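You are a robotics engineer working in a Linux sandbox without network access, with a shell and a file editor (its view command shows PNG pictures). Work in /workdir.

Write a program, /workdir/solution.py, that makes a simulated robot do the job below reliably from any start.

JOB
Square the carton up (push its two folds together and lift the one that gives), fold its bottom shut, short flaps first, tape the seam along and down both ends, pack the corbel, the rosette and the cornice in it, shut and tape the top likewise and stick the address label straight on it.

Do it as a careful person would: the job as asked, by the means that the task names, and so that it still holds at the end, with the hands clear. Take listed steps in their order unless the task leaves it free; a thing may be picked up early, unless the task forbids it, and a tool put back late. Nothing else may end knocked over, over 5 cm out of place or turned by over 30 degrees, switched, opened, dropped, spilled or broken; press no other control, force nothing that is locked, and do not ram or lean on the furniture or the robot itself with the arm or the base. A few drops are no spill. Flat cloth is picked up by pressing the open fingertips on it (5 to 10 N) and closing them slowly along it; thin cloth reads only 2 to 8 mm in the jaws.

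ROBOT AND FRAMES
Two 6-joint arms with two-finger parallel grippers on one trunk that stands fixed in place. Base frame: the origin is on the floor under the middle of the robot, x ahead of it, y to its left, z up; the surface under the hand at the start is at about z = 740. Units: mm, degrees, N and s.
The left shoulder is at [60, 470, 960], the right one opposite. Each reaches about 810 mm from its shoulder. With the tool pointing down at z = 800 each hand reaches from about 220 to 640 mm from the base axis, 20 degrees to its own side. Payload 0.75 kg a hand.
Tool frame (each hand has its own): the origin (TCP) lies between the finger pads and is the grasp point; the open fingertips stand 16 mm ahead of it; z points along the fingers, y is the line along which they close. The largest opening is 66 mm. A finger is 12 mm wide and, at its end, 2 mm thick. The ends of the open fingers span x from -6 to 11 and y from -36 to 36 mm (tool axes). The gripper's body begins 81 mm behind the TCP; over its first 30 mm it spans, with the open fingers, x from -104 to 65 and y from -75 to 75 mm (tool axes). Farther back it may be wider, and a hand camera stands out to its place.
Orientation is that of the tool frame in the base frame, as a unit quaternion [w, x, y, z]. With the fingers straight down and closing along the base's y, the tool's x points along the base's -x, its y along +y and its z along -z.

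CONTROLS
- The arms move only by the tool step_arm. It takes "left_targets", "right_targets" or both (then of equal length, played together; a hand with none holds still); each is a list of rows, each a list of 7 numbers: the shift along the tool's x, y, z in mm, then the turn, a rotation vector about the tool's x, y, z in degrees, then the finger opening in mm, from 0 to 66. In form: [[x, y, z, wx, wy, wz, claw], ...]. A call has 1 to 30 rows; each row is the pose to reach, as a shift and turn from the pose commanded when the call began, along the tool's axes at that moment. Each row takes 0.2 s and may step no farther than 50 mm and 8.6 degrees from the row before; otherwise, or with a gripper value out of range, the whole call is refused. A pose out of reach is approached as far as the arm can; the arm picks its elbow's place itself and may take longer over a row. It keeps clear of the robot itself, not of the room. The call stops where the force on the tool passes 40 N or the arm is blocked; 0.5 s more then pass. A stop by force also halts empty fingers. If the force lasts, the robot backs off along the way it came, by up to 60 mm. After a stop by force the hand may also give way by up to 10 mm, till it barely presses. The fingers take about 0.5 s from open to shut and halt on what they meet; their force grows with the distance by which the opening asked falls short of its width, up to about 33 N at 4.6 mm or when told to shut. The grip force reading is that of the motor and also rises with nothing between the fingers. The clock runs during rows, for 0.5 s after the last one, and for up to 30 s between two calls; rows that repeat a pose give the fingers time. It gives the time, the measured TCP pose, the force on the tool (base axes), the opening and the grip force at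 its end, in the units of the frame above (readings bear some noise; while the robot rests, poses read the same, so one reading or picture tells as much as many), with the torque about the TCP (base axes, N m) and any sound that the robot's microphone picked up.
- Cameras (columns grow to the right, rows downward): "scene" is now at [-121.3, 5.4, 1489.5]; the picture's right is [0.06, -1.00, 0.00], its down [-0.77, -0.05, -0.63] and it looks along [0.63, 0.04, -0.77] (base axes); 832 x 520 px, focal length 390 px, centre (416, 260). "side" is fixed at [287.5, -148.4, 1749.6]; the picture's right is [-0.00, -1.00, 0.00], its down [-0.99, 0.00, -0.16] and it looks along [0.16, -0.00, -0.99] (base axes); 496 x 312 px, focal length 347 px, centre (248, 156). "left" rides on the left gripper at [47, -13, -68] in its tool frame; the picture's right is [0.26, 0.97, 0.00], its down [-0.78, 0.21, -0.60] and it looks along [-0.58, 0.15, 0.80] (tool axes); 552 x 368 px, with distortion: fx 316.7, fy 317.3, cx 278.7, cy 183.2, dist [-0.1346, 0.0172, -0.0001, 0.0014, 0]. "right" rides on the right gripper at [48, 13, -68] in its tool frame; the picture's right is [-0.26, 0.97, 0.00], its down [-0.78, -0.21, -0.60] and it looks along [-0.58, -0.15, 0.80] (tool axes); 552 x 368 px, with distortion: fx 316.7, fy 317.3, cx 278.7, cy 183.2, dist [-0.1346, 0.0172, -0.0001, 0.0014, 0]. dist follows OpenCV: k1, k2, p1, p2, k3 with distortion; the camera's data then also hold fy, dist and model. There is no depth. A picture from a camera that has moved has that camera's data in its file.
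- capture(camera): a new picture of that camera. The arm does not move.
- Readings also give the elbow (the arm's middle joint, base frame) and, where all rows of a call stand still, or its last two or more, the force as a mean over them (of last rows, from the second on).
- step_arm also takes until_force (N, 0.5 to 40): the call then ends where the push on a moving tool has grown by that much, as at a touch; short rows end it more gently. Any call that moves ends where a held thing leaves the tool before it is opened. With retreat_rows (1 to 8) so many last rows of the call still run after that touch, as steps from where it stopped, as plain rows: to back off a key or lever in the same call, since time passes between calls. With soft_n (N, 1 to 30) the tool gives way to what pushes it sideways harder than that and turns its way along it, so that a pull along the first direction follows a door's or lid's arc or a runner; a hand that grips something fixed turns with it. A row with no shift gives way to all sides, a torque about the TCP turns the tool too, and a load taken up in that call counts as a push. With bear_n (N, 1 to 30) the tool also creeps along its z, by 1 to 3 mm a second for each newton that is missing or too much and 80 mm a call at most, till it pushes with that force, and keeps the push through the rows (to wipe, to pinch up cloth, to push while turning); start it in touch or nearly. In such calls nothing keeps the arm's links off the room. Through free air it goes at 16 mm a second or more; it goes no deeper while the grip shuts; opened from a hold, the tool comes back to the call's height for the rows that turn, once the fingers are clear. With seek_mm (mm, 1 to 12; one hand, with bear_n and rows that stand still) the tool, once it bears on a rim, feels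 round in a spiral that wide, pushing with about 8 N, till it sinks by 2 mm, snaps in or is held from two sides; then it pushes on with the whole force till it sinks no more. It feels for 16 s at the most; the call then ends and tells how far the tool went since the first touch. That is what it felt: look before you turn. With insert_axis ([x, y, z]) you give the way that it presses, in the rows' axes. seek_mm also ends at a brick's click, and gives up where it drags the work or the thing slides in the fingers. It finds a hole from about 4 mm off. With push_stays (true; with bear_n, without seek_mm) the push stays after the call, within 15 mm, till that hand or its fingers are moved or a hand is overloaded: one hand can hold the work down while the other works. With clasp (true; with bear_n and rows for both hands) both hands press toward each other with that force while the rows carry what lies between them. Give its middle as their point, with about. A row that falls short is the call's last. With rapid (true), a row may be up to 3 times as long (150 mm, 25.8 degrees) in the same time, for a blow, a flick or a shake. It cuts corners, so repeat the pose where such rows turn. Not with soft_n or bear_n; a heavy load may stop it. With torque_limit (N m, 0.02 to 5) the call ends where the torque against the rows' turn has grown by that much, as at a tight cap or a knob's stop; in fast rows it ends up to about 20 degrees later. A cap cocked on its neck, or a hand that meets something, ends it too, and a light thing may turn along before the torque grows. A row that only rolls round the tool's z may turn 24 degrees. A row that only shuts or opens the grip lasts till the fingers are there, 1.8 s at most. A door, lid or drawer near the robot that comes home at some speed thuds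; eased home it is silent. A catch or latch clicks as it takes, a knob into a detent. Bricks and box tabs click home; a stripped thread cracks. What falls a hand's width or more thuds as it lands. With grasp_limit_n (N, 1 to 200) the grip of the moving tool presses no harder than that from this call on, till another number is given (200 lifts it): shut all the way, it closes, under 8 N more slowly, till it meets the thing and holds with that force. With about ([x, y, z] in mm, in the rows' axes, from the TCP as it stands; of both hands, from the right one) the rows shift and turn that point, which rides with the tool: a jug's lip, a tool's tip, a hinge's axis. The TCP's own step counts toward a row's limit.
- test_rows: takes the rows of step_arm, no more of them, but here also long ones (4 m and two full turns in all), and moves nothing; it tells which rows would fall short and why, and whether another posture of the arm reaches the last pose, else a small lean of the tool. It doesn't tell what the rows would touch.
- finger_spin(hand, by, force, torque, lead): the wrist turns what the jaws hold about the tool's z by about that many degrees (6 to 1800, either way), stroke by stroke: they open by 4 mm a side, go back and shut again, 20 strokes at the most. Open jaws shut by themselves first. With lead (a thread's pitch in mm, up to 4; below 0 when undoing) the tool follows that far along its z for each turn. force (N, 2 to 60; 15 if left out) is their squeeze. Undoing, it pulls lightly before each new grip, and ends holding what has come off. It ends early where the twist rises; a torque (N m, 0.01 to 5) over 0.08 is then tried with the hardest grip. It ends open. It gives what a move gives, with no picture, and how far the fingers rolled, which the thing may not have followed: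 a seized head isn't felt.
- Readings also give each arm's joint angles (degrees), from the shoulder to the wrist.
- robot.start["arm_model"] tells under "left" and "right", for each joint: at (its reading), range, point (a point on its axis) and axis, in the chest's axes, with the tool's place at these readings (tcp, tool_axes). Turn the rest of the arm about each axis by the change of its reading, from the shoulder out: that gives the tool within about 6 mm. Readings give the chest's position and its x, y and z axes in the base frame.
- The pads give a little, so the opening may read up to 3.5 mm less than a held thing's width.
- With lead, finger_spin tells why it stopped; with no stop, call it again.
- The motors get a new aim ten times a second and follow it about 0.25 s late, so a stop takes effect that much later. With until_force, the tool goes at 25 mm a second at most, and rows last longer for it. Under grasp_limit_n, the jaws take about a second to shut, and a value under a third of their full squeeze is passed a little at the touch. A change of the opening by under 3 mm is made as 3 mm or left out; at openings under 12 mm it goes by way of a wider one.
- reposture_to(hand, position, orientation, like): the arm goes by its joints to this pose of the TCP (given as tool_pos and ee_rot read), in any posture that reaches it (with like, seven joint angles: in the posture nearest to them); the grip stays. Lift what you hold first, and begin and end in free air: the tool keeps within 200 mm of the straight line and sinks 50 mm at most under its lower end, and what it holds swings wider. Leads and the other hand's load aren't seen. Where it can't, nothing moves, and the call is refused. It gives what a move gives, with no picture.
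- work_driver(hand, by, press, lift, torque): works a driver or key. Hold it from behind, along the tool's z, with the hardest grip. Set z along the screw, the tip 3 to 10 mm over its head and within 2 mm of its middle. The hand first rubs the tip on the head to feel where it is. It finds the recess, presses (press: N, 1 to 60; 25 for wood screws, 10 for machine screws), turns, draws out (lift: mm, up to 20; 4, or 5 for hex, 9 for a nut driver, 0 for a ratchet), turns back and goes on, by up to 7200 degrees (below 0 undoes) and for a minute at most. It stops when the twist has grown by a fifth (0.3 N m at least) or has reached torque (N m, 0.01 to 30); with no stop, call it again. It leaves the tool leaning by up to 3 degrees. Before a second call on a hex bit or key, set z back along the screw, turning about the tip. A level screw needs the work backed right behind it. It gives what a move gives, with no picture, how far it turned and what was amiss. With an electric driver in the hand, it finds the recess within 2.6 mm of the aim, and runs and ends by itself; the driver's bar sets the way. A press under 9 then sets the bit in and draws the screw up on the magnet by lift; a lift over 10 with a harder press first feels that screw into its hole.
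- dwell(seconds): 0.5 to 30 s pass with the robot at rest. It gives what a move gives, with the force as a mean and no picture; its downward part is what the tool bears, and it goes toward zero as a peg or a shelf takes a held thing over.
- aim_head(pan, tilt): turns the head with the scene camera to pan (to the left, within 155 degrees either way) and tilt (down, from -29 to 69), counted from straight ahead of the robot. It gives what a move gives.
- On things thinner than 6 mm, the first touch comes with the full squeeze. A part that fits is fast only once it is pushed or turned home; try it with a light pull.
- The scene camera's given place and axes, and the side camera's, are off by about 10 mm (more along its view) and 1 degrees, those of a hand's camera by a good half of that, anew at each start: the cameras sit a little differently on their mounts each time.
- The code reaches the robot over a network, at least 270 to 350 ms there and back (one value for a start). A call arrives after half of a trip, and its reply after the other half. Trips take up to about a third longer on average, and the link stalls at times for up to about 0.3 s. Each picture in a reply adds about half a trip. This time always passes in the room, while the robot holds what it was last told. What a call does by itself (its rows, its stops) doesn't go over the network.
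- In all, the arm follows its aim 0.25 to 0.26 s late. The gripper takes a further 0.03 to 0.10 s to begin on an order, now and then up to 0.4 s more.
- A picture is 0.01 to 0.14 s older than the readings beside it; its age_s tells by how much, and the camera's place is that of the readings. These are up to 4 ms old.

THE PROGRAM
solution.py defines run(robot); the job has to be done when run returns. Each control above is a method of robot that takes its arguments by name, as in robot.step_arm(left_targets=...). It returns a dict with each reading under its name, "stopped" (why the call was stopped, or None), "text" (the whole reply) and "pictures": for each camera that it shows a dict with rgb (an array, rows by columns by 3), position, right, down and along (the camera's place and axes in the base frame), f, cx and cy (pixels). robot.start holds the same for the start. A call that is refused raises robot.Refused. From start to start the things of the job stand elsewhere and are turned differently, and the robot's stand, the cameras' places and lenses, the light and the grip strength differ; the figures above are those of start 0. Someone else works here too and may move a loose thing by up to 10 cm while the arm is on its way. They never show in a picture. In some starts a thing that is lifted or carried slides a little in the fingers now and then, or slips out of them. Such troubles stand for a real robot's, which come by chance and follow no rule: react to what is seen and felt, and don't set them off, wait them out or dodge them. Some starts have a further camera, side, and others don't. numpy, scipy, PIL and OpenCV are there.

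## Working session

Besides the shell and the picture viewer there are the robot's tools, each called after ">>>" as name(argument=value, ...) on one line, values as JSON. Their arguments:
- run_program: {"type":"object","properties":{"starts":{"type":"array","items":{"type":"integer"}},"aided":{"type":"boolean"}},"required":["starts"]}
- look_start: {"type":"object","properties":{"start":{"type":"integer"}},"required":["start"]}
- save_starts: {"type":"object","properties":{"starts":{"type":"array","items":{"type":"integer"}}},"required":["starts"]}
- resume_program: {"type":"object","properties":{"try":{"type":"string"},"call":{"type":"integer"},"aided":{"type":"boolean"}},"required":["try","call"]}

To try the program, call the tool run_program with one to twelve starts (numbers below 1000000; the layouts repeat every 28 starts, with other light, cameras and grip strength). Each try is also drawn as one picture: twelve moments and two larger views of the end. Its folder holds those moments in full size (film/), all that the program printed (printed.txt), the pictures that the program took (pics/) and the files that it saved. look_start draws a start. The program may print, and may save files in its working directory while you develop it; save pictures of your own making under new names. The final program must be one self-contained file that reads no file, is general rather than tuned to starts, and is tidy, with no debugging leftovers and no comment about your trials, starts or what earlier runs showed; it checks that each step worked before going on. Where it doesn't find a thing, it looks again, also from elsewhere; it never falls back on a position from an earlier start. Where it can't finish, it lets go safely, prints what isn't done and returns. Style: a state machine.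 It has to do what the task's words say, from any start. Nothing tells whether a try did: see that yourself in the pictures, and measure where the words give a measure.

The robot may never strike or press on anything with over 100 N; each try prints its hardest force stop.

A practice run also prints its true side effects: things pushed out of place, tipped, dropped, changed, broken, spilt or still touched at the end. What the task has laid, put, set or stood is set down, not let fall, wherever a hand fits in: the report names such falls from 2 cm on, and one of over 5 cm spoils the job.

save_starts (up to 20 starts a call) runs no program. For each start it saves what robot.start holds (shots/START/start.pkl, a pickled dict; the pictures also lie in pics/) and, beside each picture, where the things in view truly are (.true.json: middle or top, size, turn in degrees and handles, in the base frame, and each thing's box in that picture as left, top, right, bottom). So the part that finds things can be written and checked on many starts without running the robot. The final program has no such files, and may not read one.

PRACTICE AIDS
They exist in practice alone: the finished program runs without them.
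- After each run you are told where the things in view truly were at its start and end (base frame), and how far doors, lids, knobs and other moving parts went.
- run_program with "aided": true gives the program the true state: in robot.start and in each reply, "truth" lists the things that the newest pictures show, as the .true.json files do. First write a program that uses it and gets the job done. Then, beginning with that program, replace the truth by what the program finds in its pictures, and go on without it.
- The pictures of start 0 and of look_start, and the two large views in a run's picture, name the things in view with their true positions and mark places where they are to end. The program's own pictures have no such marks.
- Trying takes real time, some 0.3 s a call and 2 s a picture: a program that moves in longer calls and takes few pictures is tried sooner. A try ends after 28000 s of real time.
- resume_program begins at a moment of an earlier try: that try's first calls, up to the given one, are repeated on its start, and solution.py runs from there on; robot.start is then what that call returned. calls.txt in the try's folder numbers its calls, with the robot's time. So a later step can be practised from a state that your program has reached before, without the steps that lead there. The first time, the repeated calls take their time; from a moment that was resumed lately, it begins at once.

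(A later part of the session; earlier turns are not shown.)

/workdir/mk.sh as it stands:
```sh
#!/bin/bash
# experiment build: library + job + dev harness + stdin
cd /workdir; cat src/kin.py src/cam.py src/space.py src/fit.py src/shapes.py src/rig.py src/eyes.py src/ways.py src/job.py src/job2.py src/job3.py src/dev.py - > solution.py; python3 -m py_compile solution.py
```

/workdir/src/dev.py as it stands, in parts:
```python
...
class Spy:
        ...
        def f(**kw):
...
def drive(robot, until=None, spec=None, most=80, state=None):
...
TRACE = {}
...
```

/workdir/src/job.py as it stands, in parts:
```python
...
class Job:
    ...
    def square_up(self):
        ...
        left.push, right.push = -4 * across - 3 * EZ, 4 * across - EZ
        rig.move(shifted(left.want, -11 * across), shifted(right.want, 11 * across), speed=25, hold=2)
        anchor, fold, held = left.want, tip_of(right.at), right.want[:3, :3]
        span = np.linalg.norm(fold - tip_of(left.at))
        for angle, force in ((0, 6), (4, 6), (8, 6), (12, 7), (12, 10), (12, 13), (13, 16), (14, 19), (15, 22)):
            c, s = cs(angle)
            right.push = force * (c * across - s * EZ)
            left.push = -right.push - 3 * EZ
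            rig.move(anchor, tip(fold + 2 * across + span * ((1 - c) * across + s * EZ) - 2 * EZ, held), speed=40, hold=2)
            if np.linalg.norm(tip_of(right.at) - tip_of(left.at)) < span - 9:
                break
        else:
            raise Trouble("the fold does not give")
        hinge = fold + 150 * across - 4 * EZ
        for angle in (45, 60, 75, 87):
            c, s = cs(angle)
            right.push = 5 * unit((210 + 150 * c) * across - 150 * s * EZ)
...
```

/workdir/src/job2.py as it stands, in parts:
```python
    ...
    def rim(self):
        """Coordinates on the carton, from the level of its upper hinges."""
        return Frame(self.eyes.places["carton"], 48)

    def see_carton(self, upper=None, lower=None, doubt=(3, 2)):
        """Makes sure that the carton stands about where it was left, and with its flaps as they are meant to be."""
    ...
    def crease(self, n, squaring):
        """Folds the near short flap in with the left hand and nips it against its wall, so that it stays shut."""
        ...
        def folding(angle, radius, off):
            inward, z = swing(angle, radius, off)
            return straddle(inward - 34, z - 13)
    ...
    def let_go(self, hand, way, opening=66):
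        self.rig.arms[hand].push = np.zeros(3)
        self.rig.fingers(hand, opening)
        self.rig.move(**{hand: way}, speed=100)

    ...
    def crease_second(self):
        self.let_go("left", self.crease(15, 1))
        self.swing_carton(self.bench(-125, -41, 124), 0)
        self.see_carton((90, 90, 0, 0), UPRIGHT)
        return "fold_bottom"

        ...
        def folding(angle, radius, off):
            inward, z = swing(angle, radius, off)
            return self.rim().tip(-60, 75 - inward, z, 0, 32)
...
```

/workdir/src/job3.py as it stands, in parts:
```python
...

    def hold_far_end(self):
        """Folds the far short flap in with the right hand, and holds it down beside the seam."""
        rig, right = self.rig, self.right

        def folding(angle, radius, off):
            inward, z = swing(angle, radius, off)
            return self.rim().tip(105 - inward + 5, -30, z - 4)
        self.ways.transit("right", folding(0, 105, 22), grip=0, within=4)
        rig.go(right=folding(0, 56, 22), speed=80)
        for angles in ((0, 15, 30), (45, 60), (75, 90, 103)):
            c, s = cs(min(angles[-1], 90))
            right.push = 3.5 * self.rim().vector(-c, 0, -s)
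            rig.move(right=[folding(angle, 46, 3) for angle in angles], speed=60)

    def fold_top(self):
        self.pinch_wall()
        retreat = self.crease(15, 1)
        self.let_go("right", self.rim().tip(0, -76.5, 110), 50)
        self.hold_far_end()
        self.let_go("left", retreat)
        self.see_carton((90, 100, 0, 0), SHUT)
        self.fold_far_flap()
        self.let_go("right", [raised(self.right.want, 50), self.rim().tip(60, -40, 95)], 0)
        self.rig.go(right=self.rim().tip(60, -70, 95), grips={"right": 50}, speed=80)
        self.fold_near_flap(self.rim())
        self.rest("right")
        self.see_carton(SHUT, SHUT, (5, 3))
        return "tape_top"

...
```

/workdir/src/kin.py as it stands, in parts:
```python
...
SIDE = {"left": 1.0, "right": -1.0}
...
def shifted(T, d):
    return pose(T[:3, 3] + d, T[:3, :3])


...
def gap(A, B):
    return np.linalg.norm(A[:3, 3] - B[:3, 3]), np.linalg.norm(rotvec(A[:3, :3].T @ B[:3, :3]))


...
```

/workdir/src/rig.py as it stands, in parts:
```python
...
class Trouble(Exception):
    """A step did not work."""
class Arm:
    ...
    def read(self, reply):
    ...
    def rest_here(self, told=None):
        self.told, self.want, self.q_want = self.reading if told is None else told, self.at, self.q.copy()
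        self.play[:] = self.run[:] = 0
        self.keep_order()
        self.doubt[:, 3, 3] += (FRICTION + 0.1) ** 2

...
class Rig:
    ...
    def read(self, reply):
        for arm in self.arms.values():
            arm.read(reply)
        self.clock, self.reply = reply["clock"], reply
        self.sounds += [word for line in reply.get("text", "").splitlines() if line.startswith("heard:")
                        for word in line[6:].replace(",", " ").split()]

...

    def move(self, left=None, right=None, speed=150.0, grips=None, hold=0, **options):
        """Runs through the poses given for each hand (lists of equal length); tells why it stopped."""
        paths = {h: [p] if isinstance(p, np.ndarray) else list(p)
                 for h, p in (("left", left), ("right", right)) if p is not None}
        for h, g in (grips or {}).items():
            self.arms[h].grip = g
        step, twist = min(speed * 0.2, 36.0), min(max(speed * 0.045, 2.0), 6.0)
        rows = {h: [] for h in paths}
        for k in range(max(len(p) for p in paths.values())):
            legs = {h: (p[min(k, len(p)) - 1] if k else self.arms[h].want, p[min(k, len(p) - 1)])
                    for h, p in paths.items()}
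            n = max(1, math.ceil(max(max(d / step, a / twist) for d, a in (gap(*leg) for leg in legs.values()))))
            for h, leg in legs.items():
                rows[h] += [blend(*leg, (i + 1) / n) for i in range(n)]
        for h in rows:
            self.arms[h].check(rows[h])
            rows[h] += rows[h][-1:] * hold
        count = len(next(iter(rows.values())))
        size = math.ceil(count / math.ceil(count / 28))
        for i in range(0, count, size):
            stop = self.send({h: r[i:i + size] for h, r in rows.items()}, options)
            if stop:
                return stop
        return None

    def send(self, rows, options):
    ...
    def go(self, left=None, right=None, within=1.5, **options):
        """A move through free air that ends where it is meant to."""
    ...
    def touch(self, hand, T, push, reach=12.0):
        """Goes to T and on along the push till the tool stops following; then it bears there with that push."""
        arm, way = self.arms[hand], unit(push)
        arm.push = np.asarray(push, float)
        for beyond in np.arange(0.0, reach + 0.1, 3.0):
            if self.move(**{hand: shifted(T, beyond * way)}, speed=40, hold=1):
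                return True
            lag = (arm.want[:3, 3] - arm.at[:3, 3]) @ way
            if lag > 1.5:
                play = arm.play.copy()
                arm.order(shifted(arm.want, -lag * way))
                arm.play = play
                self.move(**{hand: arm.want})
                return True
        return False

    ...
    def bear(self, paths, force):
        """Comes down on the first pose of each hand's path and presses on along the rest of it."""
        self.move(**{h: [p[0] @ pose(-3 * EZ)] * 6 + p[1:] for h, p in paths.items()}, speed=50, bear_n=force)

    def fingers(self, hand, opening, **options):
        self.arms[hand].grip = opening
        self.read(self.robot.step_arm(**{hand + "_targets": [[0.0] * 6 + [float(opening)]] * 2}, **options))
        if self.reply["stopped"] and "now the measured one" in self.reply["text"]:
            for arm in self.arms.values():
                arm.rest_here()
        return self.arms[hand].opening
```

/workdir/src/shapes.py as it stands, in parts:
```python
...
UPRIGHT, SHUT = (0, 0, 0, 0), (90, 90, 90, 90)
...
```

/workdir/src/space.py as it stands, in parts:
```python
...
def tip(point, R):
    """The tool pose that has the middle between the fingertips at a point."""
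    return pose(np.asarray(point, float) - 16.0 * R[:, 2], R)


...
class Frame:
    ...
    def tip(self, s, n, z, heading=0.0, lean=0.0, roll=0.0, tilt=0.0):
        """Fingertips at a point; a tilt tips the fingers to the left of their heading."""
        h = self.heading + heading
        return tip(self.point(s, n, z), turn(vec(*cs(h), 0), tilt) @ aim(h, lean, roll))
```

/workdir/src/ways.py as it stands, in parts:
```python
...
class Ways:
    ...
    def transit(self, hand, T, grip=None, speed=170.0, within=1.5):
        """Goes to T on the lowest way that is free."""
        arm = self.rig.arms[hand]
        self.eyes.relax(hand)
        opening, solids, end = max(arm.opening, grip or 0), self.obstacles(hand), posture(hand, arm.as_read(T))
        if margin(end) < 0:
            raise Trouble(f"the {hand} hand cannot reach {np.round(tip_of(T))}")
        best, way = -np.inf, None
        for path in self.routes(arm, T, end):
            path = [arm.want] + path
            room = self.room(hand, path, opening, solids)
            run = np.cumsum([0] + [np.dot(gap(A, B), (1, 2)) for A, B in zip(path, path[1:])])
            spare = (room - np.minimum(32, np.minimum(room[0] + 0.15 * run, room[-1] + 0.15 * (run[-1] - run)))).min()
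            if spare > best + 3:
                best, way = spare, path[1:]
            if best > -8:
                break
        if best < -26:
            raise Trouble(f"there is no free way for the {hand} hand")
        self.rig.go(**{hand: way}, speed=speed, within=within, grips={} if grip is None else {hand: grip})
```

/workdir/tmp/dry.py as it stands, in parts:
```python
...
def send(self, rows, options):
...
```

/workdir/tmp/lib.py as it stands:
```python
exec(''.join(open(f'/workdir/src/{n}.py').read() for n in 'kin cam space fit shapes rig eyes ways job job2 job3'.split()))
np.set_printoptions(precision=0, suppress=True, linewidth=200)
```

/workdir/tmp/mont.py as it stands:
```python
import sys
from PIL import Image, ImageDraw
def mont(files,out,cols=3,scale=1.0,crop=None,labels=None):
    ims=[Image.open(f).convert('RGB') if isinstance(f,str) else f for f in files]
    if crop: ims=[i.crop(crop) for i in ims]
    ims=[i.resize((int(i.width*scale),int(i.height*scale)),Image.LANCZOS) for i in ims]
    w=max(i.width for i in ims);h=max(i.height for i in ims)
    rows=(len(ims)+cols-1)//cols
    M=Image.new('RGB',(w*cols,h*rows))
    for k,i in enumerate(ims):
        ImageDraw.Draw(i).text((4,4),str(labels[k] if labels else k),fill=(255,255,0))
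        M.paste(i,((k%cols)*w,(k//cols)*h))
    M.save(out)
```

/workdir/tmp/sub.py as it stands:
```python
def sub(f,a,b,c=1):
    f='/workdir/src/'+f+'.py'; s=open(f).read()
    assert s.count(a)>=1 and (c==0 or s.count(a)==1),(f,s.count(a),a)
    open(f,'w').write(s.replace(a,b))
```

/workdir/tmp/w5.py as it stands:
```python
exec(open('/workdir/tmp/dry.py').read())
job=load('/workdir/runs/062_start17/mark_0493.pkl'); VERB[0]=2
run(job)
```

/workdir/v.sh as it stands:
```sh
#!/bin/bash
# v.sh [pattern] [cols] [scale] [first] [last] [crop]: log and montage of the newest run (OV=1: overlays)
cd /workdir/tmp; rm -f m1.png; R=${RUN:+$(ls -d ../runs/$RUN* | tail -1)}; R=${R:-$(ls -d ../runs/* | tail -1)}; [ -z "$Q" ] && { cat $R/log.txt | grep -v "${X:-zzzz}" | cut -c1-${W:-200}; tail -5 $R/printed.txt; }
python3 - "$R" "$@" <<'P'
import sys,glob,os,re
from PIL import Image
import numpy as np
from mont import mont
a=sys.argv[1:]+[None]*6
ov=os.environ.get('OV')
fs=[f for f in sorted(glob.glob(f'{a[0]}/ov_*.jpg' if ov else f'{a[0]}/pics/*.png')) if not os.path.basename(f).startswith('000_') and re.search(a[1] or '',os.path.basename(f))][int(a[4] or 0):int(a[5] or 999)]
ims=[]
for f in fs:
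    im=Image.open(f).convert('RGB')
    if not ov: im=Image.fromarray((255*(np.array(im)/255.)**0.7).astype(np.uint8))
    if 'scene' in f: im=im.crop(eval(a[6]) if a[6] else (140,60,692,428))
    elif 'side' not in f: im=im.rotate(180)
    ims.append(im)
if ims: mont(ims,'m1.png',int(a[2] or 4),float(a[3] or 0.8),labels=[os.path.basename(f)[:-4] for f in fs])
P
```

View /workdir/tmp/m1.png

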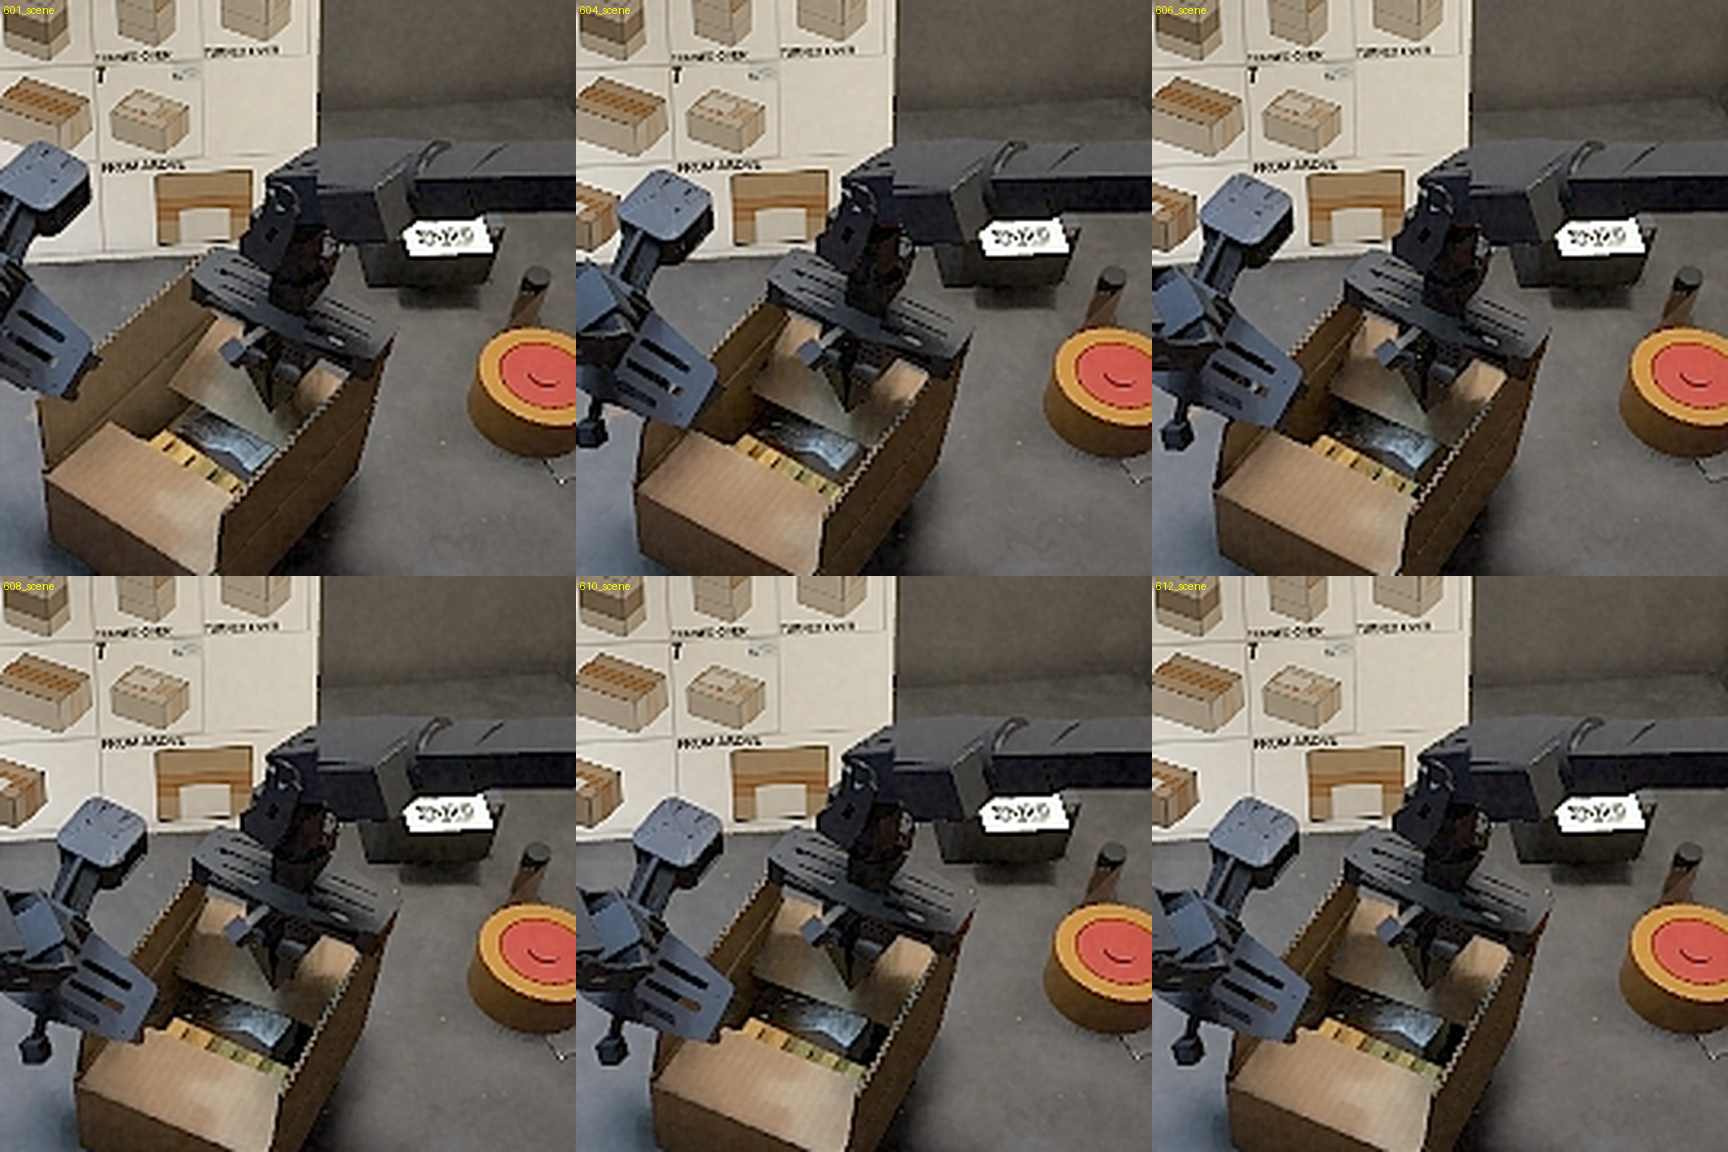

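```bash
cd /workdir
python3 - <<'E'
exec(open('tmp/sub.py').read())
sub('job3','return self.rim().tip(105 - inward + 5, -30, z - 4)','return self.rim().tip(110 - inward, -30, z - 4, 0, 0, 0, 8)')
sub('job3','(75, 90, 103)','(75, 90, 96)')
sub('job3','self.crease(15, 1)','self.crease(-15, 1)')
sub('job3','''            rig.move(right=[folding(angle, 46, 3) for angle in angles], speed=60)
''','''            rig.move(right=[folding(angle, 46, 3) for angle in angles], speed=60)
        self.let_go("left", retreat)
        self.see_carton((95, 95, 0, 0), SHUT, (5, 3))
        rig.move(right=folding(96, 46, 3), speed=40)
''')
sub('job3','''        self.hold_far_end()
        self.let_go("left", retreat)
        self.see_carton((90, 100, 0, 0), SHUT)
''','''        self.hold_far_end(retreat)
''')
sub('job3','def hold_far_end(self):','def hold_far_end(self, retreat):')
E
python3 tmp/w5.py | head -26 | grep '!';  ./mk.sh <<'E'
def run(robot):
    TRACE['fold_top']=('scene',)
    drive(robot)
E
```

```text
   ! l 8 tip (284 -63 861) st541 q4 58 m29 other10 body24 fold_top:1849 crease:1539
   ! r 8 tip (325 -180 830) st400 q4 53 m51 other7 body6 fold_top:1849 crease:1539
   ! l 6 tip (295 -73 830) st550 q4 61 m24 other3 body-1 fold_top:1849 crease:1539
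   ! r 6 tip (325 -180 830) st400 q4 53 m51 other-1 body6 fold_top:1849 crease:1539
   ! l 3 tip (293 -71 805) st548 q4 57 m22 other8 body-1 fold_top:1849 crease:1541
   ! r 3 tip (325 -180 830) st400 q4 53 m51 other0 body6 fold_top:1849 crease:1541
   ! r 6 tip (325 -180 950) st441 q4 56 m52 other11 body9 fold_top:1850 let_go:1548
   ! r 5 tip (404 -188 834) st429 q4 48 m48 other43 body3 fold_top:1851 hold_far_end:1842
   ! l 10 tip (230 -16 910) st551 q4 57 m22 other48 body-0 fold_top:1851 hold_far_end:1843 let_go:1548
   ! r 1 tip (404 -188 834) st423 q4 48 m48 other108 body3 fold_top:1851 hold_far_end:1845
```

>>> resume_program(try="runs/062_start17", call=493, aided=true)

```text
start 17: the program ran to its end; ended at 1009 s after 29 calls; force stops 0; side effects: sample carton right is still touched; sample carton front top is still touched; sample carton right top is still touched; picture: runs/064_start17/film.png
truly, at the start (base frame, mm): carton middle [397.0, -106.0, 742.0], turned -80.0 degrees; corbel middle [592.0, 59.0, 765.0], turned -117.0 degrees; carton inside top [355.0, -113.0, 818.0], turned -80.0 degrees; rosette middle [294.0, 133.0, 751.0], turned -31.0 degrees; cornice middle [418.0, 132.0, 757.0], turned 150.0 degrees; address label middle [627.0, -389.0, 815.0], turned -93.0 degrees; carton back bottom flap middle [339.0, -269.0, 751.0], turned to 0.0 degrees (shut 90.0, open 0.0); carton back wall middle [424.0, -253.0, 751.0], turned to 178.0 degrees (shut 90.0, open 0.0); carton front bottom flap middle [312.0, -121.0, 742.0], turned to 0.0 degrees (shut 90.0, open 0.0); carton left bottom flap middle [310.0, -91.0, 748.0], turned to 0.0 degrees (shut 90.0, open 0.0); carton left wall middle [391.0, -76.0, 748.0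], turned to 2.0 degrees (shut 90.0, open 0.0); carton back top flap middle [509.0, -238.0, 751.0], turned to 0.0 degrees (shut 90.0, open 0.0); carton front top flap middle [482.0, -90.0, 742.0], turned to 0.0 degrees (shut 90.0, open 0.0); carton left top flap middle [472.0, -61.0, 748.0], turned to 0.0 degrees (shut 90.0, open 0.0); brass wing nut middle [320.0, 228.0, 750.0], turned -90.0 degrees; red tape gun middle [404.0, -468.0, 769.0], turned 8.0 degrees
truly, at the end (base frame, mm): carton middle [368.0, -200.0, 930.0], turned 148.0 degrees; corbel middle [448.0, -160.0, 854.0], turned 53.0 degrees; carton inside top [395.0, -175.0, 850.0], turned 148.0 degrees; rosette middle [396.0, -142.0, 838.0], turned -126.0 degrees; cornice middle [401.0, -134.0, 866.0], turned 53.0 degrees; address label middle [627.0, -389.0, 815.0], turned -93.0 degrees; carton front top flap middle [377.0, -171.0, 1006.0], turned to -36.9 degrees (shut 90.0, open 0.0); carton right wall middle [312.0, -93.0, 871.0], turned to 87.4 degrees (shut 90.0, open 0.0); carton right top flap middle [319.0, -93.0, 877.0], turned to 170.7 degrees (shut 90.0, open 0.0); carton right bottom flap middle [334.0, -137.0, 839.0], turned to 89.7 degrees (shut 90.0, open 0.0); carton back wall middle [436.0, -98.0, 837.0], turned to 92.6 degrees (shut 90.0, open 0.0); carton back top flap middle [458.0, -50.0, 905.0], turned to -1.2 degrees (shut 90.0, open 0.0); carton left top flap middle [513.0, -159.0, 960.0], turned to 0.0 degrees (shut 90.0, open 0.0); carton left bottom flap middle [449.0, -211.0, 856.0], turned to 89.7 degrees (shut 90.0, open 0.0); carton left wall middle [493.0, -206.0, 895.0], turned to 87.4 degrees (shut 90.0, open 0.0); brass wing nut middle [320.0, 228.0, 750.0], turned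 -90.0 degrees
truly, parts that move: carton back bottom flap turns from 90 (shut) to 0 (open) degrees: 0 at the start, 0 to 90 on the way, 90 at the end; carton back wall turns from 90 (shut) to 0 (open) degrees: 178 at the start, 92.6 to 178 on the way, 92.6 at the end; carton front bottom flap turns from 90 (shut) to 0 (open) degrees: 0 at the start, 0 to 90.1 on the way, 90 at the end; carton left bottom flap turns from 90 (shut) to 0 (open) degrees: 0 at the start, 0 to 89.8 on the way, 89.7 at the end; carton left wall turns from 90 (shut) to 0 (open) degrees: 2 at the start, 2 to 87.4 on the way, 87.4 at the end; carton back top flap turns from 90 (shut) to 0 (open) degrees: 0 at the start, -1.3 to 0 on the way, -1.2 at the end; carton front top flap turns from 90 (shut) to 0 (open) degrees: 0 at the start, -37.5 to 0.5 on the way, -36.9 at the end; carton left top flap turns from 90 (shut) to 0 (open) degrees: 0 at the start, 0 to 0 on the way, 0 at the end
```

```bash
cd /workdir && sed -i 's/b\[90[^]]*\] //' runs/064*/log.txt; W=170 X='pinch_wall\|let_go' ./v.sh scene 5 1.0 -15 999 "(250,60,620,400)"
```

```text
resumed /workdir/runs/062_start17/mark_0493.pkl
  496 r carton NO q0.44 n22 at(375 -123 792) h-41 tw(1 -1 0 0 0 -1) err(-4 5 2) -1 c(332 -188 790) y140.0 t90 L=87 t[0 -0 0 -1] 
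   507 crease:1535  l w(-167 -15 37) e(1 0 -1) F(-9 6 1) c(332 -188 790) y140.0 t90 L=87 t[0 -0 0 -1] 
   511 crease:1539  l w(-109 -15 22) e(1 5 -2) F(-20 9 2) r w(0 -76 -10) e(-2 0 -1) F(1 -3 5) c(332 -188 790) y140.0 t90 L=87 t[0 45 0 -1] 
   513 crease:1539  l w(-93 -15 -10) e(2 3 -1) F(-13 8 5) r w(0 -76 -10) e(-2 0 -1) F(2 -3 5) c(332 -188 790) y140.0 t90 L=87? t[0 93 0 -1] 
   515 crease:1541  l w(-96 -15 -35) e(4 3 1) F(1 0 6) r w(0 -76 -10) e(-2 0 -1) F(0 -2 6) c(332 -188 790) y140.0 t90 L=87? t[0 122 0 -1] 
   517 crease:1542 op16.3 l w(-96 -15 -35) e(2 5 -3) F(3 -1 10) c(334 -190 790) y140.0 t90 L=87 t[0 160 0 -1?] 
   STOP 522 ['stopped in row 13 (right hand): the arm was blocked; the commanded pose is now the measured one'] fold_top:1851 hold_far_end:1837
TROUBLE Trouble('a move was stopped: stopped in row 13 (right hand): the arm was blocked; the commanded pose is now the measured one') fold_top:1851 hold_far_end:1837 tra
bias scene [  3.6  -4.3 -13.8   0.   -0.2  -0.7] left [-0.9 -1.3  3.5  0.3 -2.4 -3.8] right [ 1.5  0.   1.4 -1.  -1.1  4.7] cpu 1
```

View /workdir/tmp/m1.png

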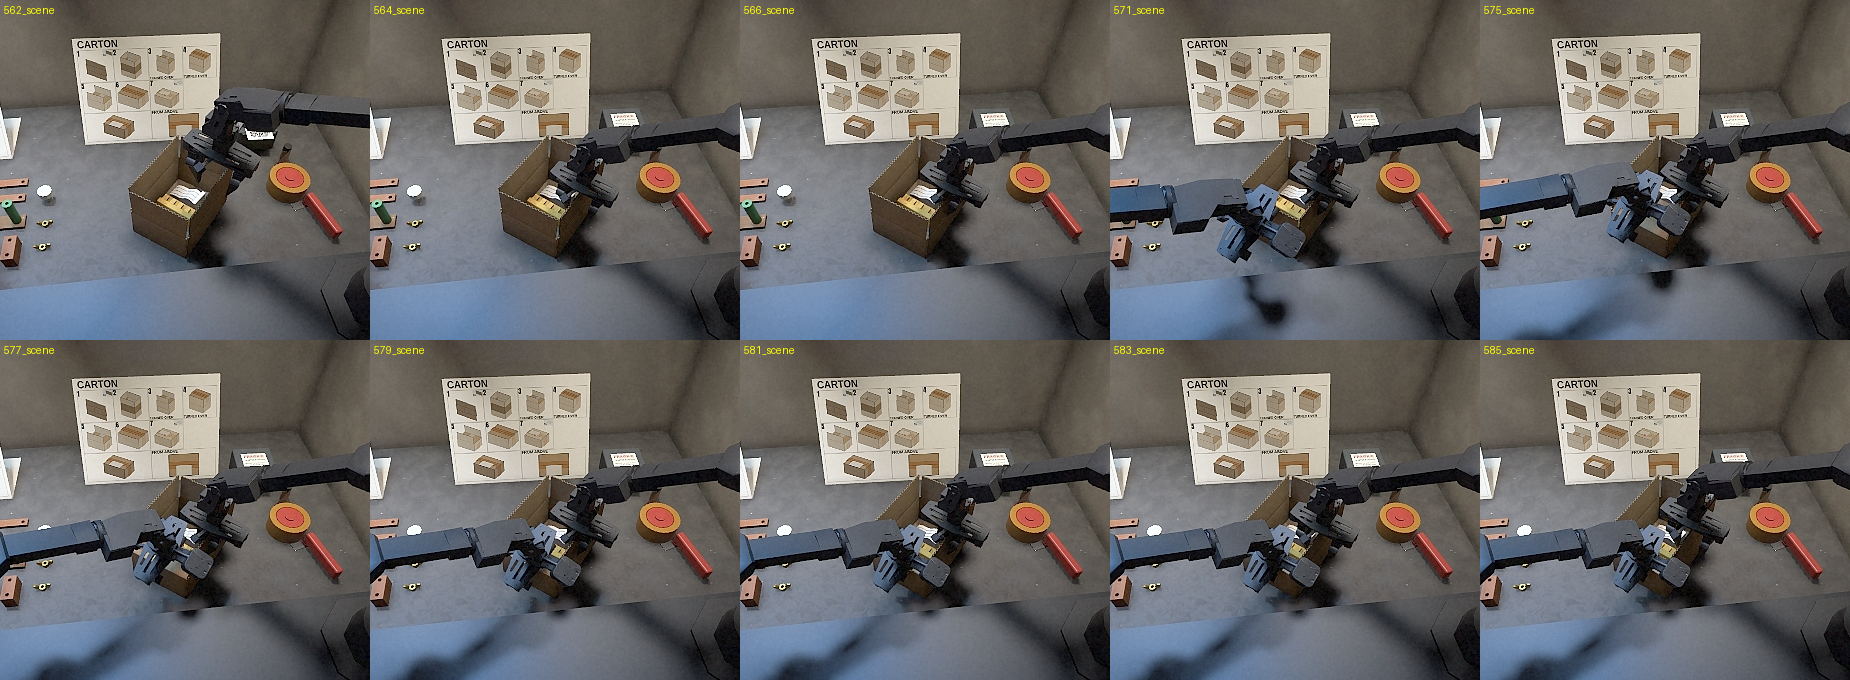

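```bash
cd /workdir && grep let_go runs/064*/log.txt | cut -c1-150
```

```text
   519 let_go:1547 op50.2 r w(0 -76 -10) e(-2 0 -2) F(-1 -3 2) c(334 -190 790) y140.0 t90 L=87? t[0 160 0 -1] 
   STOP 520 ['stopped in row 1 (left hand): the held thing left the tool; the commanded pose is now the measu'] fold_top:1850 let_go:1548
   521 let_go:1548  r w(-2 -77 3) e(0 0 0) F(-1 2 0) c(334 -190 790) y140.0 t90 L=87 t[0 160 0 -1] 
```

```bash
cd /workdir && grep -h "STOP" runs/0[4-6]*/log.txt | sed 's/.*\[//' | cut -c1-130 | sed 's/row [0-9]*/row N/' | sort | uniq -c | sort -rn | head; grep -n "rig.move\|self.move\|\.send(" src/*.py | grep -v dev.py | grep "= \|if \|return"
```

```text
      2 'stopped in row N (right hand): the force on the tool passed its limit at 41 N (the readings are from after the stop); the command
      1 'stopped in row N (right hand): the held thing left the tool; the commanded pose is now the meas'] clear_table:207 take:145
      1 'stopped in row N (right hand): the force on the tool passed its limit at 46 N (the readings are'] lay_out:240
      1 'stopped in row N (right hand): the force on the tool passed its limit at 44 N (the readings are from after the stop); the command
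      1 'stopped in row N (right hand): the force on the tool passed its limit at 42 N (the readings are from after the stop); the command
      1 'stopped in row N (right hand): the force on the tool passed its limit at 40 N (the readings are'] fold_top:1854 fold_near_flap:15
      1 'stopped in row N (right hand): the arm was blocked; the commanded pose is now the measured one'] fold_top:1851 hold_far_end:1837
      1 'stopped in row N (left hand): the held thing left the tool; the commanded pose is now the measu'] fold_top:1850 let_go:1548
      1 'stopped in row N (left hand): the force on the tool passed its limit at 43 N (the readings are from after the stop); the commande
      1 'stopped in row N (left hand): the force on the tool passed its limit at 40 N (the readings are from after the stop); the commande
src/job.py:146:        stop = rig.move(**{hand: T}, speed=60, hold=1) or (inv(arm.at) @ T)[2, 3] > 7
src/job2.py:254:            return rig.move(*zip(*[clasp(*station) for station in stations]), **options)
src/rig.py:154:            stop = self.send({h: r[i:i + size] for h, r in rows.items()}, options)
src/rig.py:200:        stop = self.move(left, right, **options)
src/rig.py:213:            if self.move(**{hand: shifted(T, beyond * way)}, speed=40, hold=1):
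src/rig.py:230:            if not self.move(**{hand: arm.want}, hold=1):
```

```bash
cd /workdir && python3 - <<'E'
exec(open('tmp/sub.py').read())
sub('rig','''    def move(self, left=None, right=None, speed=150.0, grips=None, hold=0, **options):
        """Runs through the poses given for each hand (lists of equal length); tells why it stopped."""''','''    def move(self, left=None, right=None, speed=150.0, grips=None, hold=0, may_stop=False, **options):
        """Runs through the poses given for each hand (lists of equal length). If it may stop, it tells why it did."""''')
sub('rig','''        count = len(next(iter(rows.values())))
        size = math.ceil(count / math.ceil(count / 28))
        for i in range(0, count, size):
            stop = self.send({h: r[i:i + size] for h, r in rows.items()}, options)
            if stop:
                return stop
        return None
''','''        count, hitches = len(next(iter(rows.values()))), 0
        while count:
            wants, done = {h: arm.want for h, arm in self.arms.items()}, math.ceil(count / math.ceil(count / 28))
            stop = self.send({h: r[:done] for h, r in rows.items()}, options)
            if stop and self.harmless(stop) and hitches < 2:
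                done = int(np.argmin([sum(sum(gap(r[k], self.arms[h].at)) for h, r in rows.items()) for k in range(done)]))
                rows, hitches = {h: rows.get(h, [wants[h]] * count) for h in SIDE}, hitches + 1
            elif stop and may_stop:
                return stop
            elif stop:
                raise Trouble(f"a move was stopped ({stop.split(';')[0]})")
            rows, count = {h: r[done:] for h, r in rows.items()}, count - done
        return None

    def harmless(self, stop):
        """Whether a stop only tells of a row that fell short, or of a pinch that eased in a hand that carries nothing."""
        return stop == "out of reach" or "left the tool" in stop and not any(
            arm.load for h, arm in self.arms.items() if h + " hand" in stop)
''')
sub('rig','''        stop = self.move(left, right, **options)
        if stop:
            raise Trouble(f"a move was stopped: {stop}")
''','''        self.move(left, right, **options)
''')
sub('rig','if self.move(**{hand: shifted(T, beyond * way)}, speed=40, hold=1):','if self.move(**{hand: shifted(T, beyond * way)}, speed=40, hold=1, may_stop=True):')
sub('rig','                self.move(**{hand: arm.want})\n','                self.move(**{hand: arm.want}, may_stop=True)\n')
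sub('rig','if not self.move(**{hand: arm.want}, hold=1):','if not self.move(**{hand: arm.want}, hold=1, may_stop=True):')
sub('rig','speed=50, bear_n=force)','speed=50, may_stop=True, bear_n=force)')
sub('rig','''        if self.reply["stopped"] and "now the measured one" in self.reply["text"]:
            for arm in self.arms.values():
                arm.rest_here()
        return self.arms[hand].opening''','''        stop, wants = self.reply["stopped"], (self.left.want, self.right.want)
        if stop and "now the measured one" in self.reply["text"]:
            for arm in self.arms.values():
                arm.rest_here()
            if self.harmless(stop):
                self.move(*wants, hold=1)
        return self.arms[hand].opening''')
sub('job','stop = rig.move(**{hand: T}, speed=60, hold=1) or','stop = rig.move(**{hand: T}, speed=60, hold=1, may_stop=True) or')
sub('job','held), speed=40, hold=2)','held), speed=40, hold=2,\n                     may_stop=True)')
sub('ways','''        self.rig.go(**{hand: way}, speed=speed, within=within, grips={} if grip is None else {hand: grip})''','''        grip = arm.grip if grip is None else grip
        self.rig.go(**{hand: way}, speed=speed, within=within, grips={hand: max(grip, arm.grip)})
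        arm.grip = grip''')
sub('job2','return rig.move(*zip(*[clasp','rig.move(*zip(*[clasp')
sub('job3','self.crease(-15, 1)','self.crease(0, 1)')
E
python3 tmp/w5.py | head -26 | grep '!';  ./mk.sh <<'E'
def run(robot):
    TRACE['fold_top']=('scene',)
    drive(robot)
E
```

```text
   ! l 6 tip (305 -62 830) st543 q4 59 m25 other18 body-1 fold_top:1864 crease:1554
   ! r 6 tip (325 -180 830) st400 q4 53 m51 other10 body6 fold_top:1864 crease:1554
   ! l 3 tip (303 -60 805) st541 q4 55 m24 other18 body-1 fold_top:1864 crease:1556
   ! r 3 tip (325 -180 830) st400 q4 53 m51 other10 body6 fold_top:1864 crease:1556
   ! r 5 tip (404 -188 834) st429 q4 48 m48 other43 body3 fold_top:1866 hold_far_end:1857
   ! l 10 tip (240 -4 910) st544 q4 55 m24 other48 body-0 fold_top:1866 hold_far_end:1858 let_go:1563
   ! r 1 tip (404 -188 834) st423 q4 48 m48 other108 body3 fold_top:1866 hold_far_end:1860
```

>>> resume_program(try="runs/062_start17", call=493, aided=true)

```text
start 17: the program ran to its end; ended at 1064 s after 70 calls; force stops 1, the hardest at 49 N; side effects: sample carton front top is still touched; sample carton back top is still touched; picture: runs/065_start17/film.png
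truly, at the start (base frame, mm): carton middle [397.0, -106.0, 742.0], turned -80.0 degrees; corbel middle [592.0, 59.0, 765.0], turned -117.0 degrees; carton inside top [355.0, -113.0, 818.0], turned -80.0 degrees; rosette middle [294.0, 133.0, 751.0], turned -31.0 degrees; cornice middle [418.0, 132.0, 757.0], turned 150.0 degrees; address label middle [627.0, -389.0, 815.0], turned -93.0 degrees; carton back bottom flap middle [339.0, -269.0, 751.0], turned to 0.0 degrees (shut 90.0, open 0.0); carton back wall middle [424.0, -253.0, 751.0], turned to 178.0 degrees (shut 90.0, open 0.0); carton front bottom flap middle [312.0, -121.0, 742.0], turned to 0.0 degrees (shut 90.0, open 0.0); carton left bottom flap middle [310.0, -91.0, 748.0], turned to 0.0 degrees (shut 90.0, open 0.0); carton left wall middle [391.0, -76.0, 748.0], turned to 2.0 degrees (shut 90.0, open 0.0); carton back top flap middle [509.0, -238.0, 751.0], turned to 0.0 degrees (shut 90.0, open 0.0); carton front top flap middle [482.0, -90.0, 742.0], turned to 0.0 degrees (shut 90.0, open 0.0); carton left top flap middle [472.0, -61.0, 748.0], turned to 0.0 degrees (shut 90.0, open 0.0); brass wing nut middle [320.0, 228.0, 750.0], turned -90.0 degrees; red tape gun middle [404.0, -468.0, 769.0], turned 8.0 degrees
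truly, at the end (base frame, mm): carton middle [303.0, -206.0, 790.0], turned 140.0 degrees; corbel middle [393.0, -165.0, 772.0], turned 44.0 degrees; cornice middle [344.0, -138.0, 784.0], turned 49.0 degrees; address label middle [627.0, -389.0, 815.0], turned -93.0 degrees; carton back top flap middle [388.0, -98.0, 872.0], turned to 25.8 degrees (shut 90.0, open 0.0); carton back wall middle [399.0, -86.0, 790.0], turned to 92.2 degrees (shut 90.0, open 0.0); carton front top flap middle [305.0, -204.0, 876.0], turned to 4.3 degrees (shut 90.0, open 0.0); carton right top flap middle [299.0, -100.0, 829.0], turned to 97.6 degrees (shut 90.0, open 0.0); carton left top flap middle [403.0, -192.0, 840.0], turned to 81.6 degrees (shut 90.0, open 0.0); carton right wall middle [269.0, -77.0, 790.0], turned to 87.8 degrees (shut 90.0, open 0.0); carton back bottom flap middle [374.0, -115.0, 742.0], turned to 90.0 degrees (shut 90.0, open 0.0); carton right bottom flap middle [299.0, -100.0, 745.0], turned to 89.7 degrees (shut 90.0, open 0.0); carton left wall middle [432.0, -215.0, 790.0], turned to 87.8 degrees (shut 90.0, open 0.0); carton front bottom flap middle [328.0, -177.0, 742.0], turned to 90.0 degrees (shut 90.0, open 0.0); carton left bottom flap middle [402.0, -191.0, 745.0], turned to 89.7 degrees (shut 90.0, open 0.0); red tape gun middle [404.0, -451.0, 769.0], turned 13.0 degrees
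truly, parts that move: carton back bottom flap turns from 90 (shut) to 0 (open) degrees: 0 at the start, 0 to 90 on the way, 90 at the end; carton back wall turns from 90 (shut) to 0 (open) degrees: 178 at the start, 92.2 to 178 on the way, 92.2 at the end; carton front bottom flap turns from 90 (shut) to 0 (open) degrees: 0 at the start, 0 to 90.1 on the way, 90 at the end; carton left bottom flap turns from 90 (shut) to 0 (open) degrees: 0 at the start, 0 to 89.8 on the way, 89.7 at the end; carton left wall turns from 90 (shut) to 0 (open) degrees: 2 at the start, 2 to 87.8 on the way, 87.8 at the end; carton back top flap turns from 90 (shut) to 0 (open) degrees: 0 at the start, -1.3 to 33.8 on the way, 25.8 at the end; carton front top flap turns from 90 (shut) to 0 (open) degrees: 0 at the start, -0.8 to 4.3 on the way, 4.3 at the end; carton left top flap turns from 90 (shut) to 0 (open) degrees: 0 at the start, 0 to 98.7 on the way, 81.6 at the end
```

```bash
cd /workdir && sed -i 's/b\[90[^]]*\] //' runs/065*/log.txt; W=170 X='pinch_wall\|let_go.*op' ./v.sh scene 5 1.0 -15 999 "(250,60,620,400)"
```

```text
resumed /workdir/runs/062_start17/mark_0493.pkl
  496 r carton ok q0.51 n27 at(377 -124 791) h-41 tw(9 -6 1 -1 -1 0) err(-2 3 1) -1 c(332 -188 790) y140.0 t90 L=87 t[0 -0 0 -1] 
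   507 crease:1550  l w(-167 0 37) e(1 0 -2) F(-9 6 1) c(332 -188 790) y140.0 t90 L=87 t[0 -0 0 -1] 
   512 crease:1554  l w(-109 0 22) e(0 6 -2) F(-19 7 0) r w(0 -77 -10) e(-1 0 -2) F(1 -5 6) c(333 -188 790) y140.0 t90 L=87 t[0 48 0 -1] 
   514 crease:1554  l w(-93 0 -10) e(1 4 -1) F(-14 7 6) r w(0 -77 -10) e(-1 0 -2) F(1 -6 6) c(333 -188 790) y140.0 t90 L=87? t[0 93 0 -1] 
   516 crease:1556  l w(-96 0 -35) e(3 3 1) F(3 -1 6) r w(0 -77 -10) e(-1 0 -2) F(0 -6 4) c(333 -188 790) y140.0 t90 L=87? t[0 120 0 -1] 
   518 crease:1557 op16.6 l w(-96 0 -35) e(0 5 -3) F(-4 1 9) c(335 -190 790) y140.0 t90 L=87? t[0 159 0 -1] 
   522 let_go:1563  r w(0 -77 110) e(-1 0 0) F(0 1 -5) c(335 -191 790) y140.0 t90 L=87? t[0 160 0 -1] 
   STOP 523 ['stopped in row 6 (left hand): the held thing left the tool; the commanded pose is now the measu'] fold_top:1866 hold_far_end:1852
   527 hold_far_end:1853  r w(132 -30 52) e(1 -1 1) F(0 1 4) c(335 -191 791) y140.0 t90 L=87 t[0 161 0 -1] 
   529 hold_far_end:1857  r w(90 -30 37) e(10 -2 -1) F(10 9 0) c(316 -196 790) y137.0 t90 L=87 t[26 159 0 -1] 
   531 hold_far_end:1857  r w(72 -30 22) e(11 -3 -3) F(6 3 7) c(316 -196 790) y137.0 t90 L=87 t[61 159 0 -1] 
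   533 hold_far_end:1857  r w(64 -30 -6) e(12 -3 0) F(4 1 16) c(316 -196 790) y137.0 t90 L=87 t[99 159 0 -1] 
   537 let_go:1563  l w(-180 0 70) e(-2 -4 16) F(12 -6 0) c(316 -196 790) y137.0 t90 L=87 t[99 98 0 -1] 
  538 s carton ok q0.79 n79 at(367 -134 791) h-43 tw(-12 -11 -1 0 0 -3) err(1 3 1) -0 c(316 -196 790) y137.0 t90 L=87 t[99 98 0 -1] 
   540 hold_far_end:1860  r w(64 -30 -6) e(5 2 1) F(2 11 4) c(305 -195 790) y135.0 t90 L=87 t[97 98 -1 -1] 
  545 l carton NO q0.42 n42 at(367 -134 791) h-43 tw(-5 -2 -2 0 1 -2) err(10 5 1) 3 c(305 -195 790) y134.0 t90 L=87 t[97 98 -1 -1] 
   547 fold_far_flap:1586  l w(-60 110 55) e(-4 -7 8) F(-11 3 0) c(305 -195 790) y134.0 t90 L=87 t[97 98 -1 -1] 
   550 fold_far_flap:1590  l w(-60 57 45) e(0 -3 3) F(-14 9 2) c(304 -204 790) y138.0 t90 L=87 t[97 98 -0 23] 
   552 fold_far_flap:1590  l w(-60 36 29) e(5 17 2) F(-10 9 10) c(304 -204 790) y139.0 t90 L=87 t[97 98 -0 32] 
   554 fold_far_flap:1590  l w(-60 27 3) e(14 36 9) F(0 7 17) c(304 -206 790) y139.0 t90 L=87 t[97 98 -0 33] 
   556 fold_far_flap:1592  l w(-60 27 3) e(13 39 2) F(-2 8 24) c(304 -206 790) y139.0 t90 L=87 t[97 98 -0 34] 
   560 let_go:1563  r w(60 -40 95) e(1 1 -1) F(0 -3 -4) c(304 -206 790) y139.0 t90 L=87 t[82 98 -0 34] 
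   562 fold_top:1869  r w(60 -70 95) e(0 0 0) F(2 10 1) c(304 -206 790) y139.0 t90 L=87 t[82 98 -0 34] 
   STOP 563 ['stopped in row 3 (right hand): the force on the tool passed its limit at 49 N (the readings are'] fold_top:1870 fold_near_flap:1601
TROUBLE Trouble('a move was stopped (stopped in row 3 (right hand): the force on the tool passed its limit at 49 N (the readings are from after the stop))') fold_top:1870
bias scene [  3.8  -4.4 -13.5   0.   -0.2  -0.7] left [-0.9 -1.3  3.5  0.3 -2.4 -3.8] right [ 1.1  0.2  1.4 -0.9 -1.   4.7] cpu 2
```

View /workdir/tmp/m1.png

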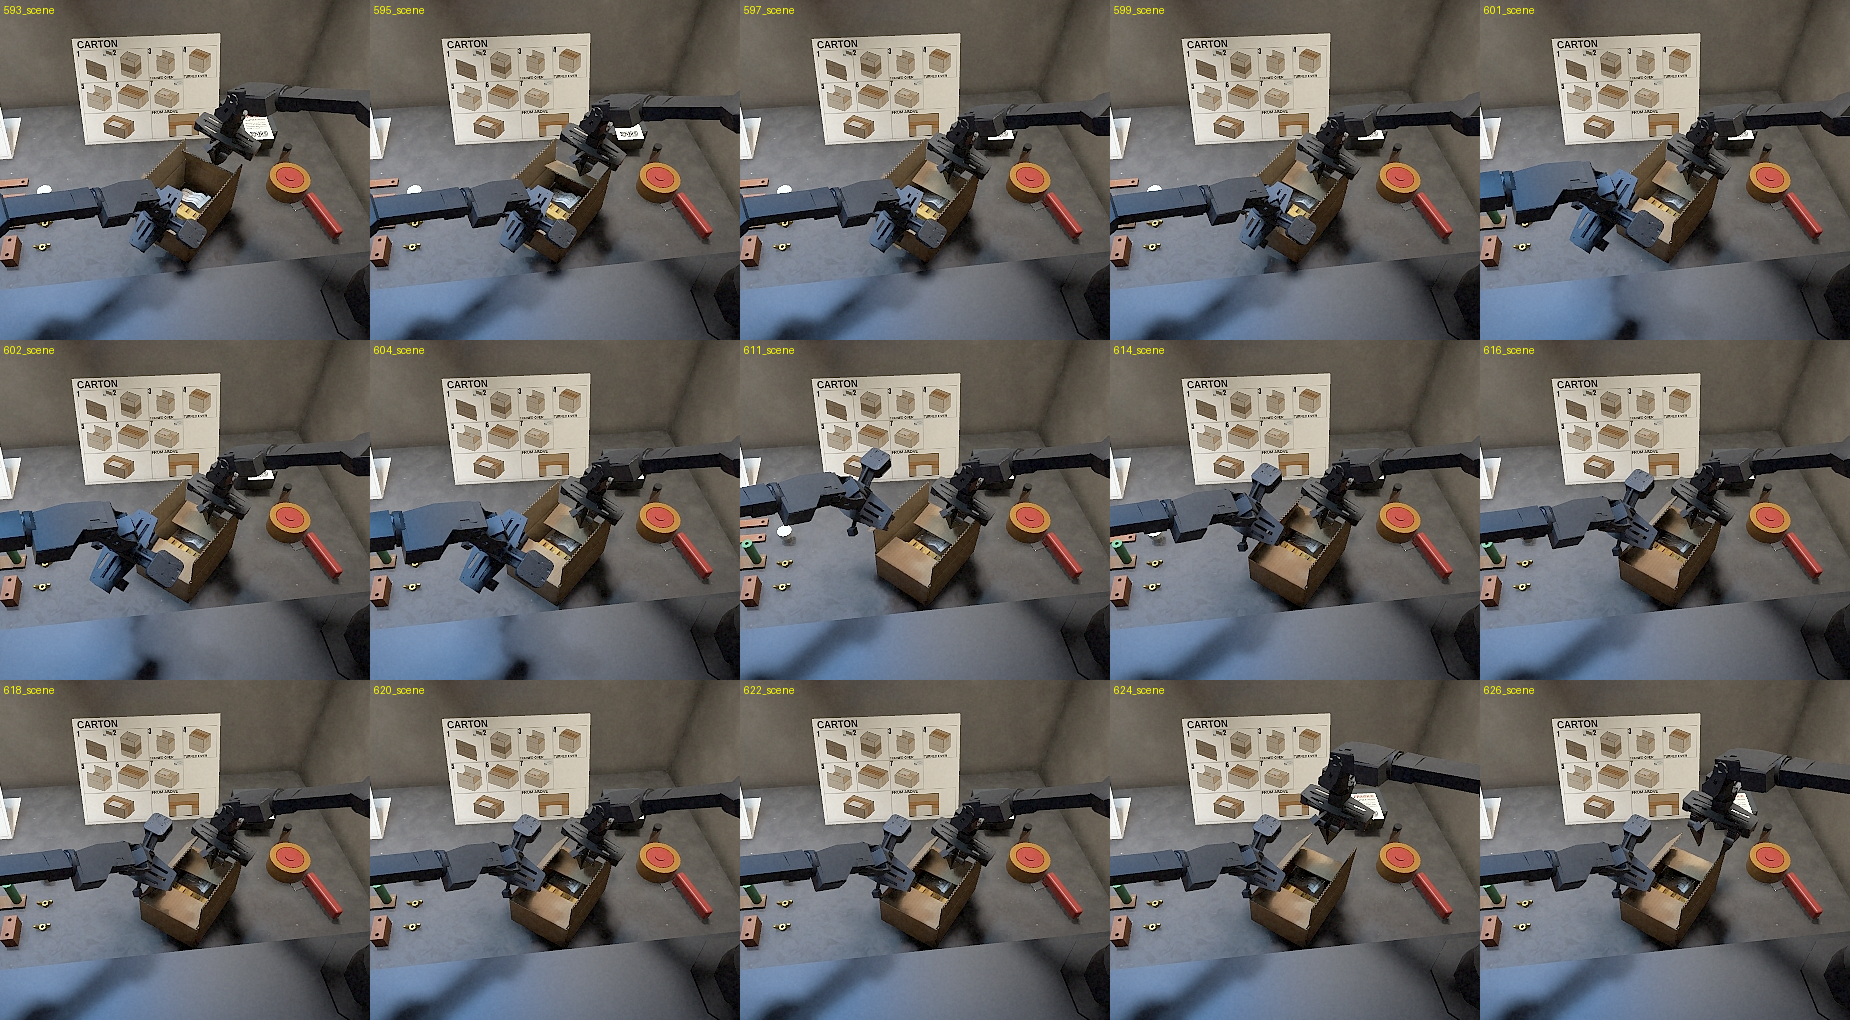

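```bash
cd /workdir && python3 - <<'E'
exec(open('tmp/lib.py').read())
import sys; sys.path.insert(0,'tmp')
from mont import mont
from PIL import Image
import glob
fs=sorted(glob.glob('runs/065_start17/pics/*'))
print([f.split('/')[-1] for f in fs if f.endswith('png') and 'scene' not in f])
g=lambda f:Image.fromarray((255*(np.array(Image.open(f).convert('RGB'))/255.)**0.55).astype(np.uint8))
a=[g(f'runs/065_start17/pics/{n}_scene.png').crop((390,120,530,260)).resize((700,700),Image.BICUBIC) for n in (614,620)]
l=[f for f in fs if f.endswith('left.png')][-1]
a.append(g(l).rotate(180).resize((1050,700)))
W=Image.new('RGB',(2450,700)); x=0
for i in a: W.paste(i,(x,0)); x+=i.size[0]
W.resize((1960,560)).save('tmp/m1.png')
E
```

```text
['560_right.png', '609_left.png']
```

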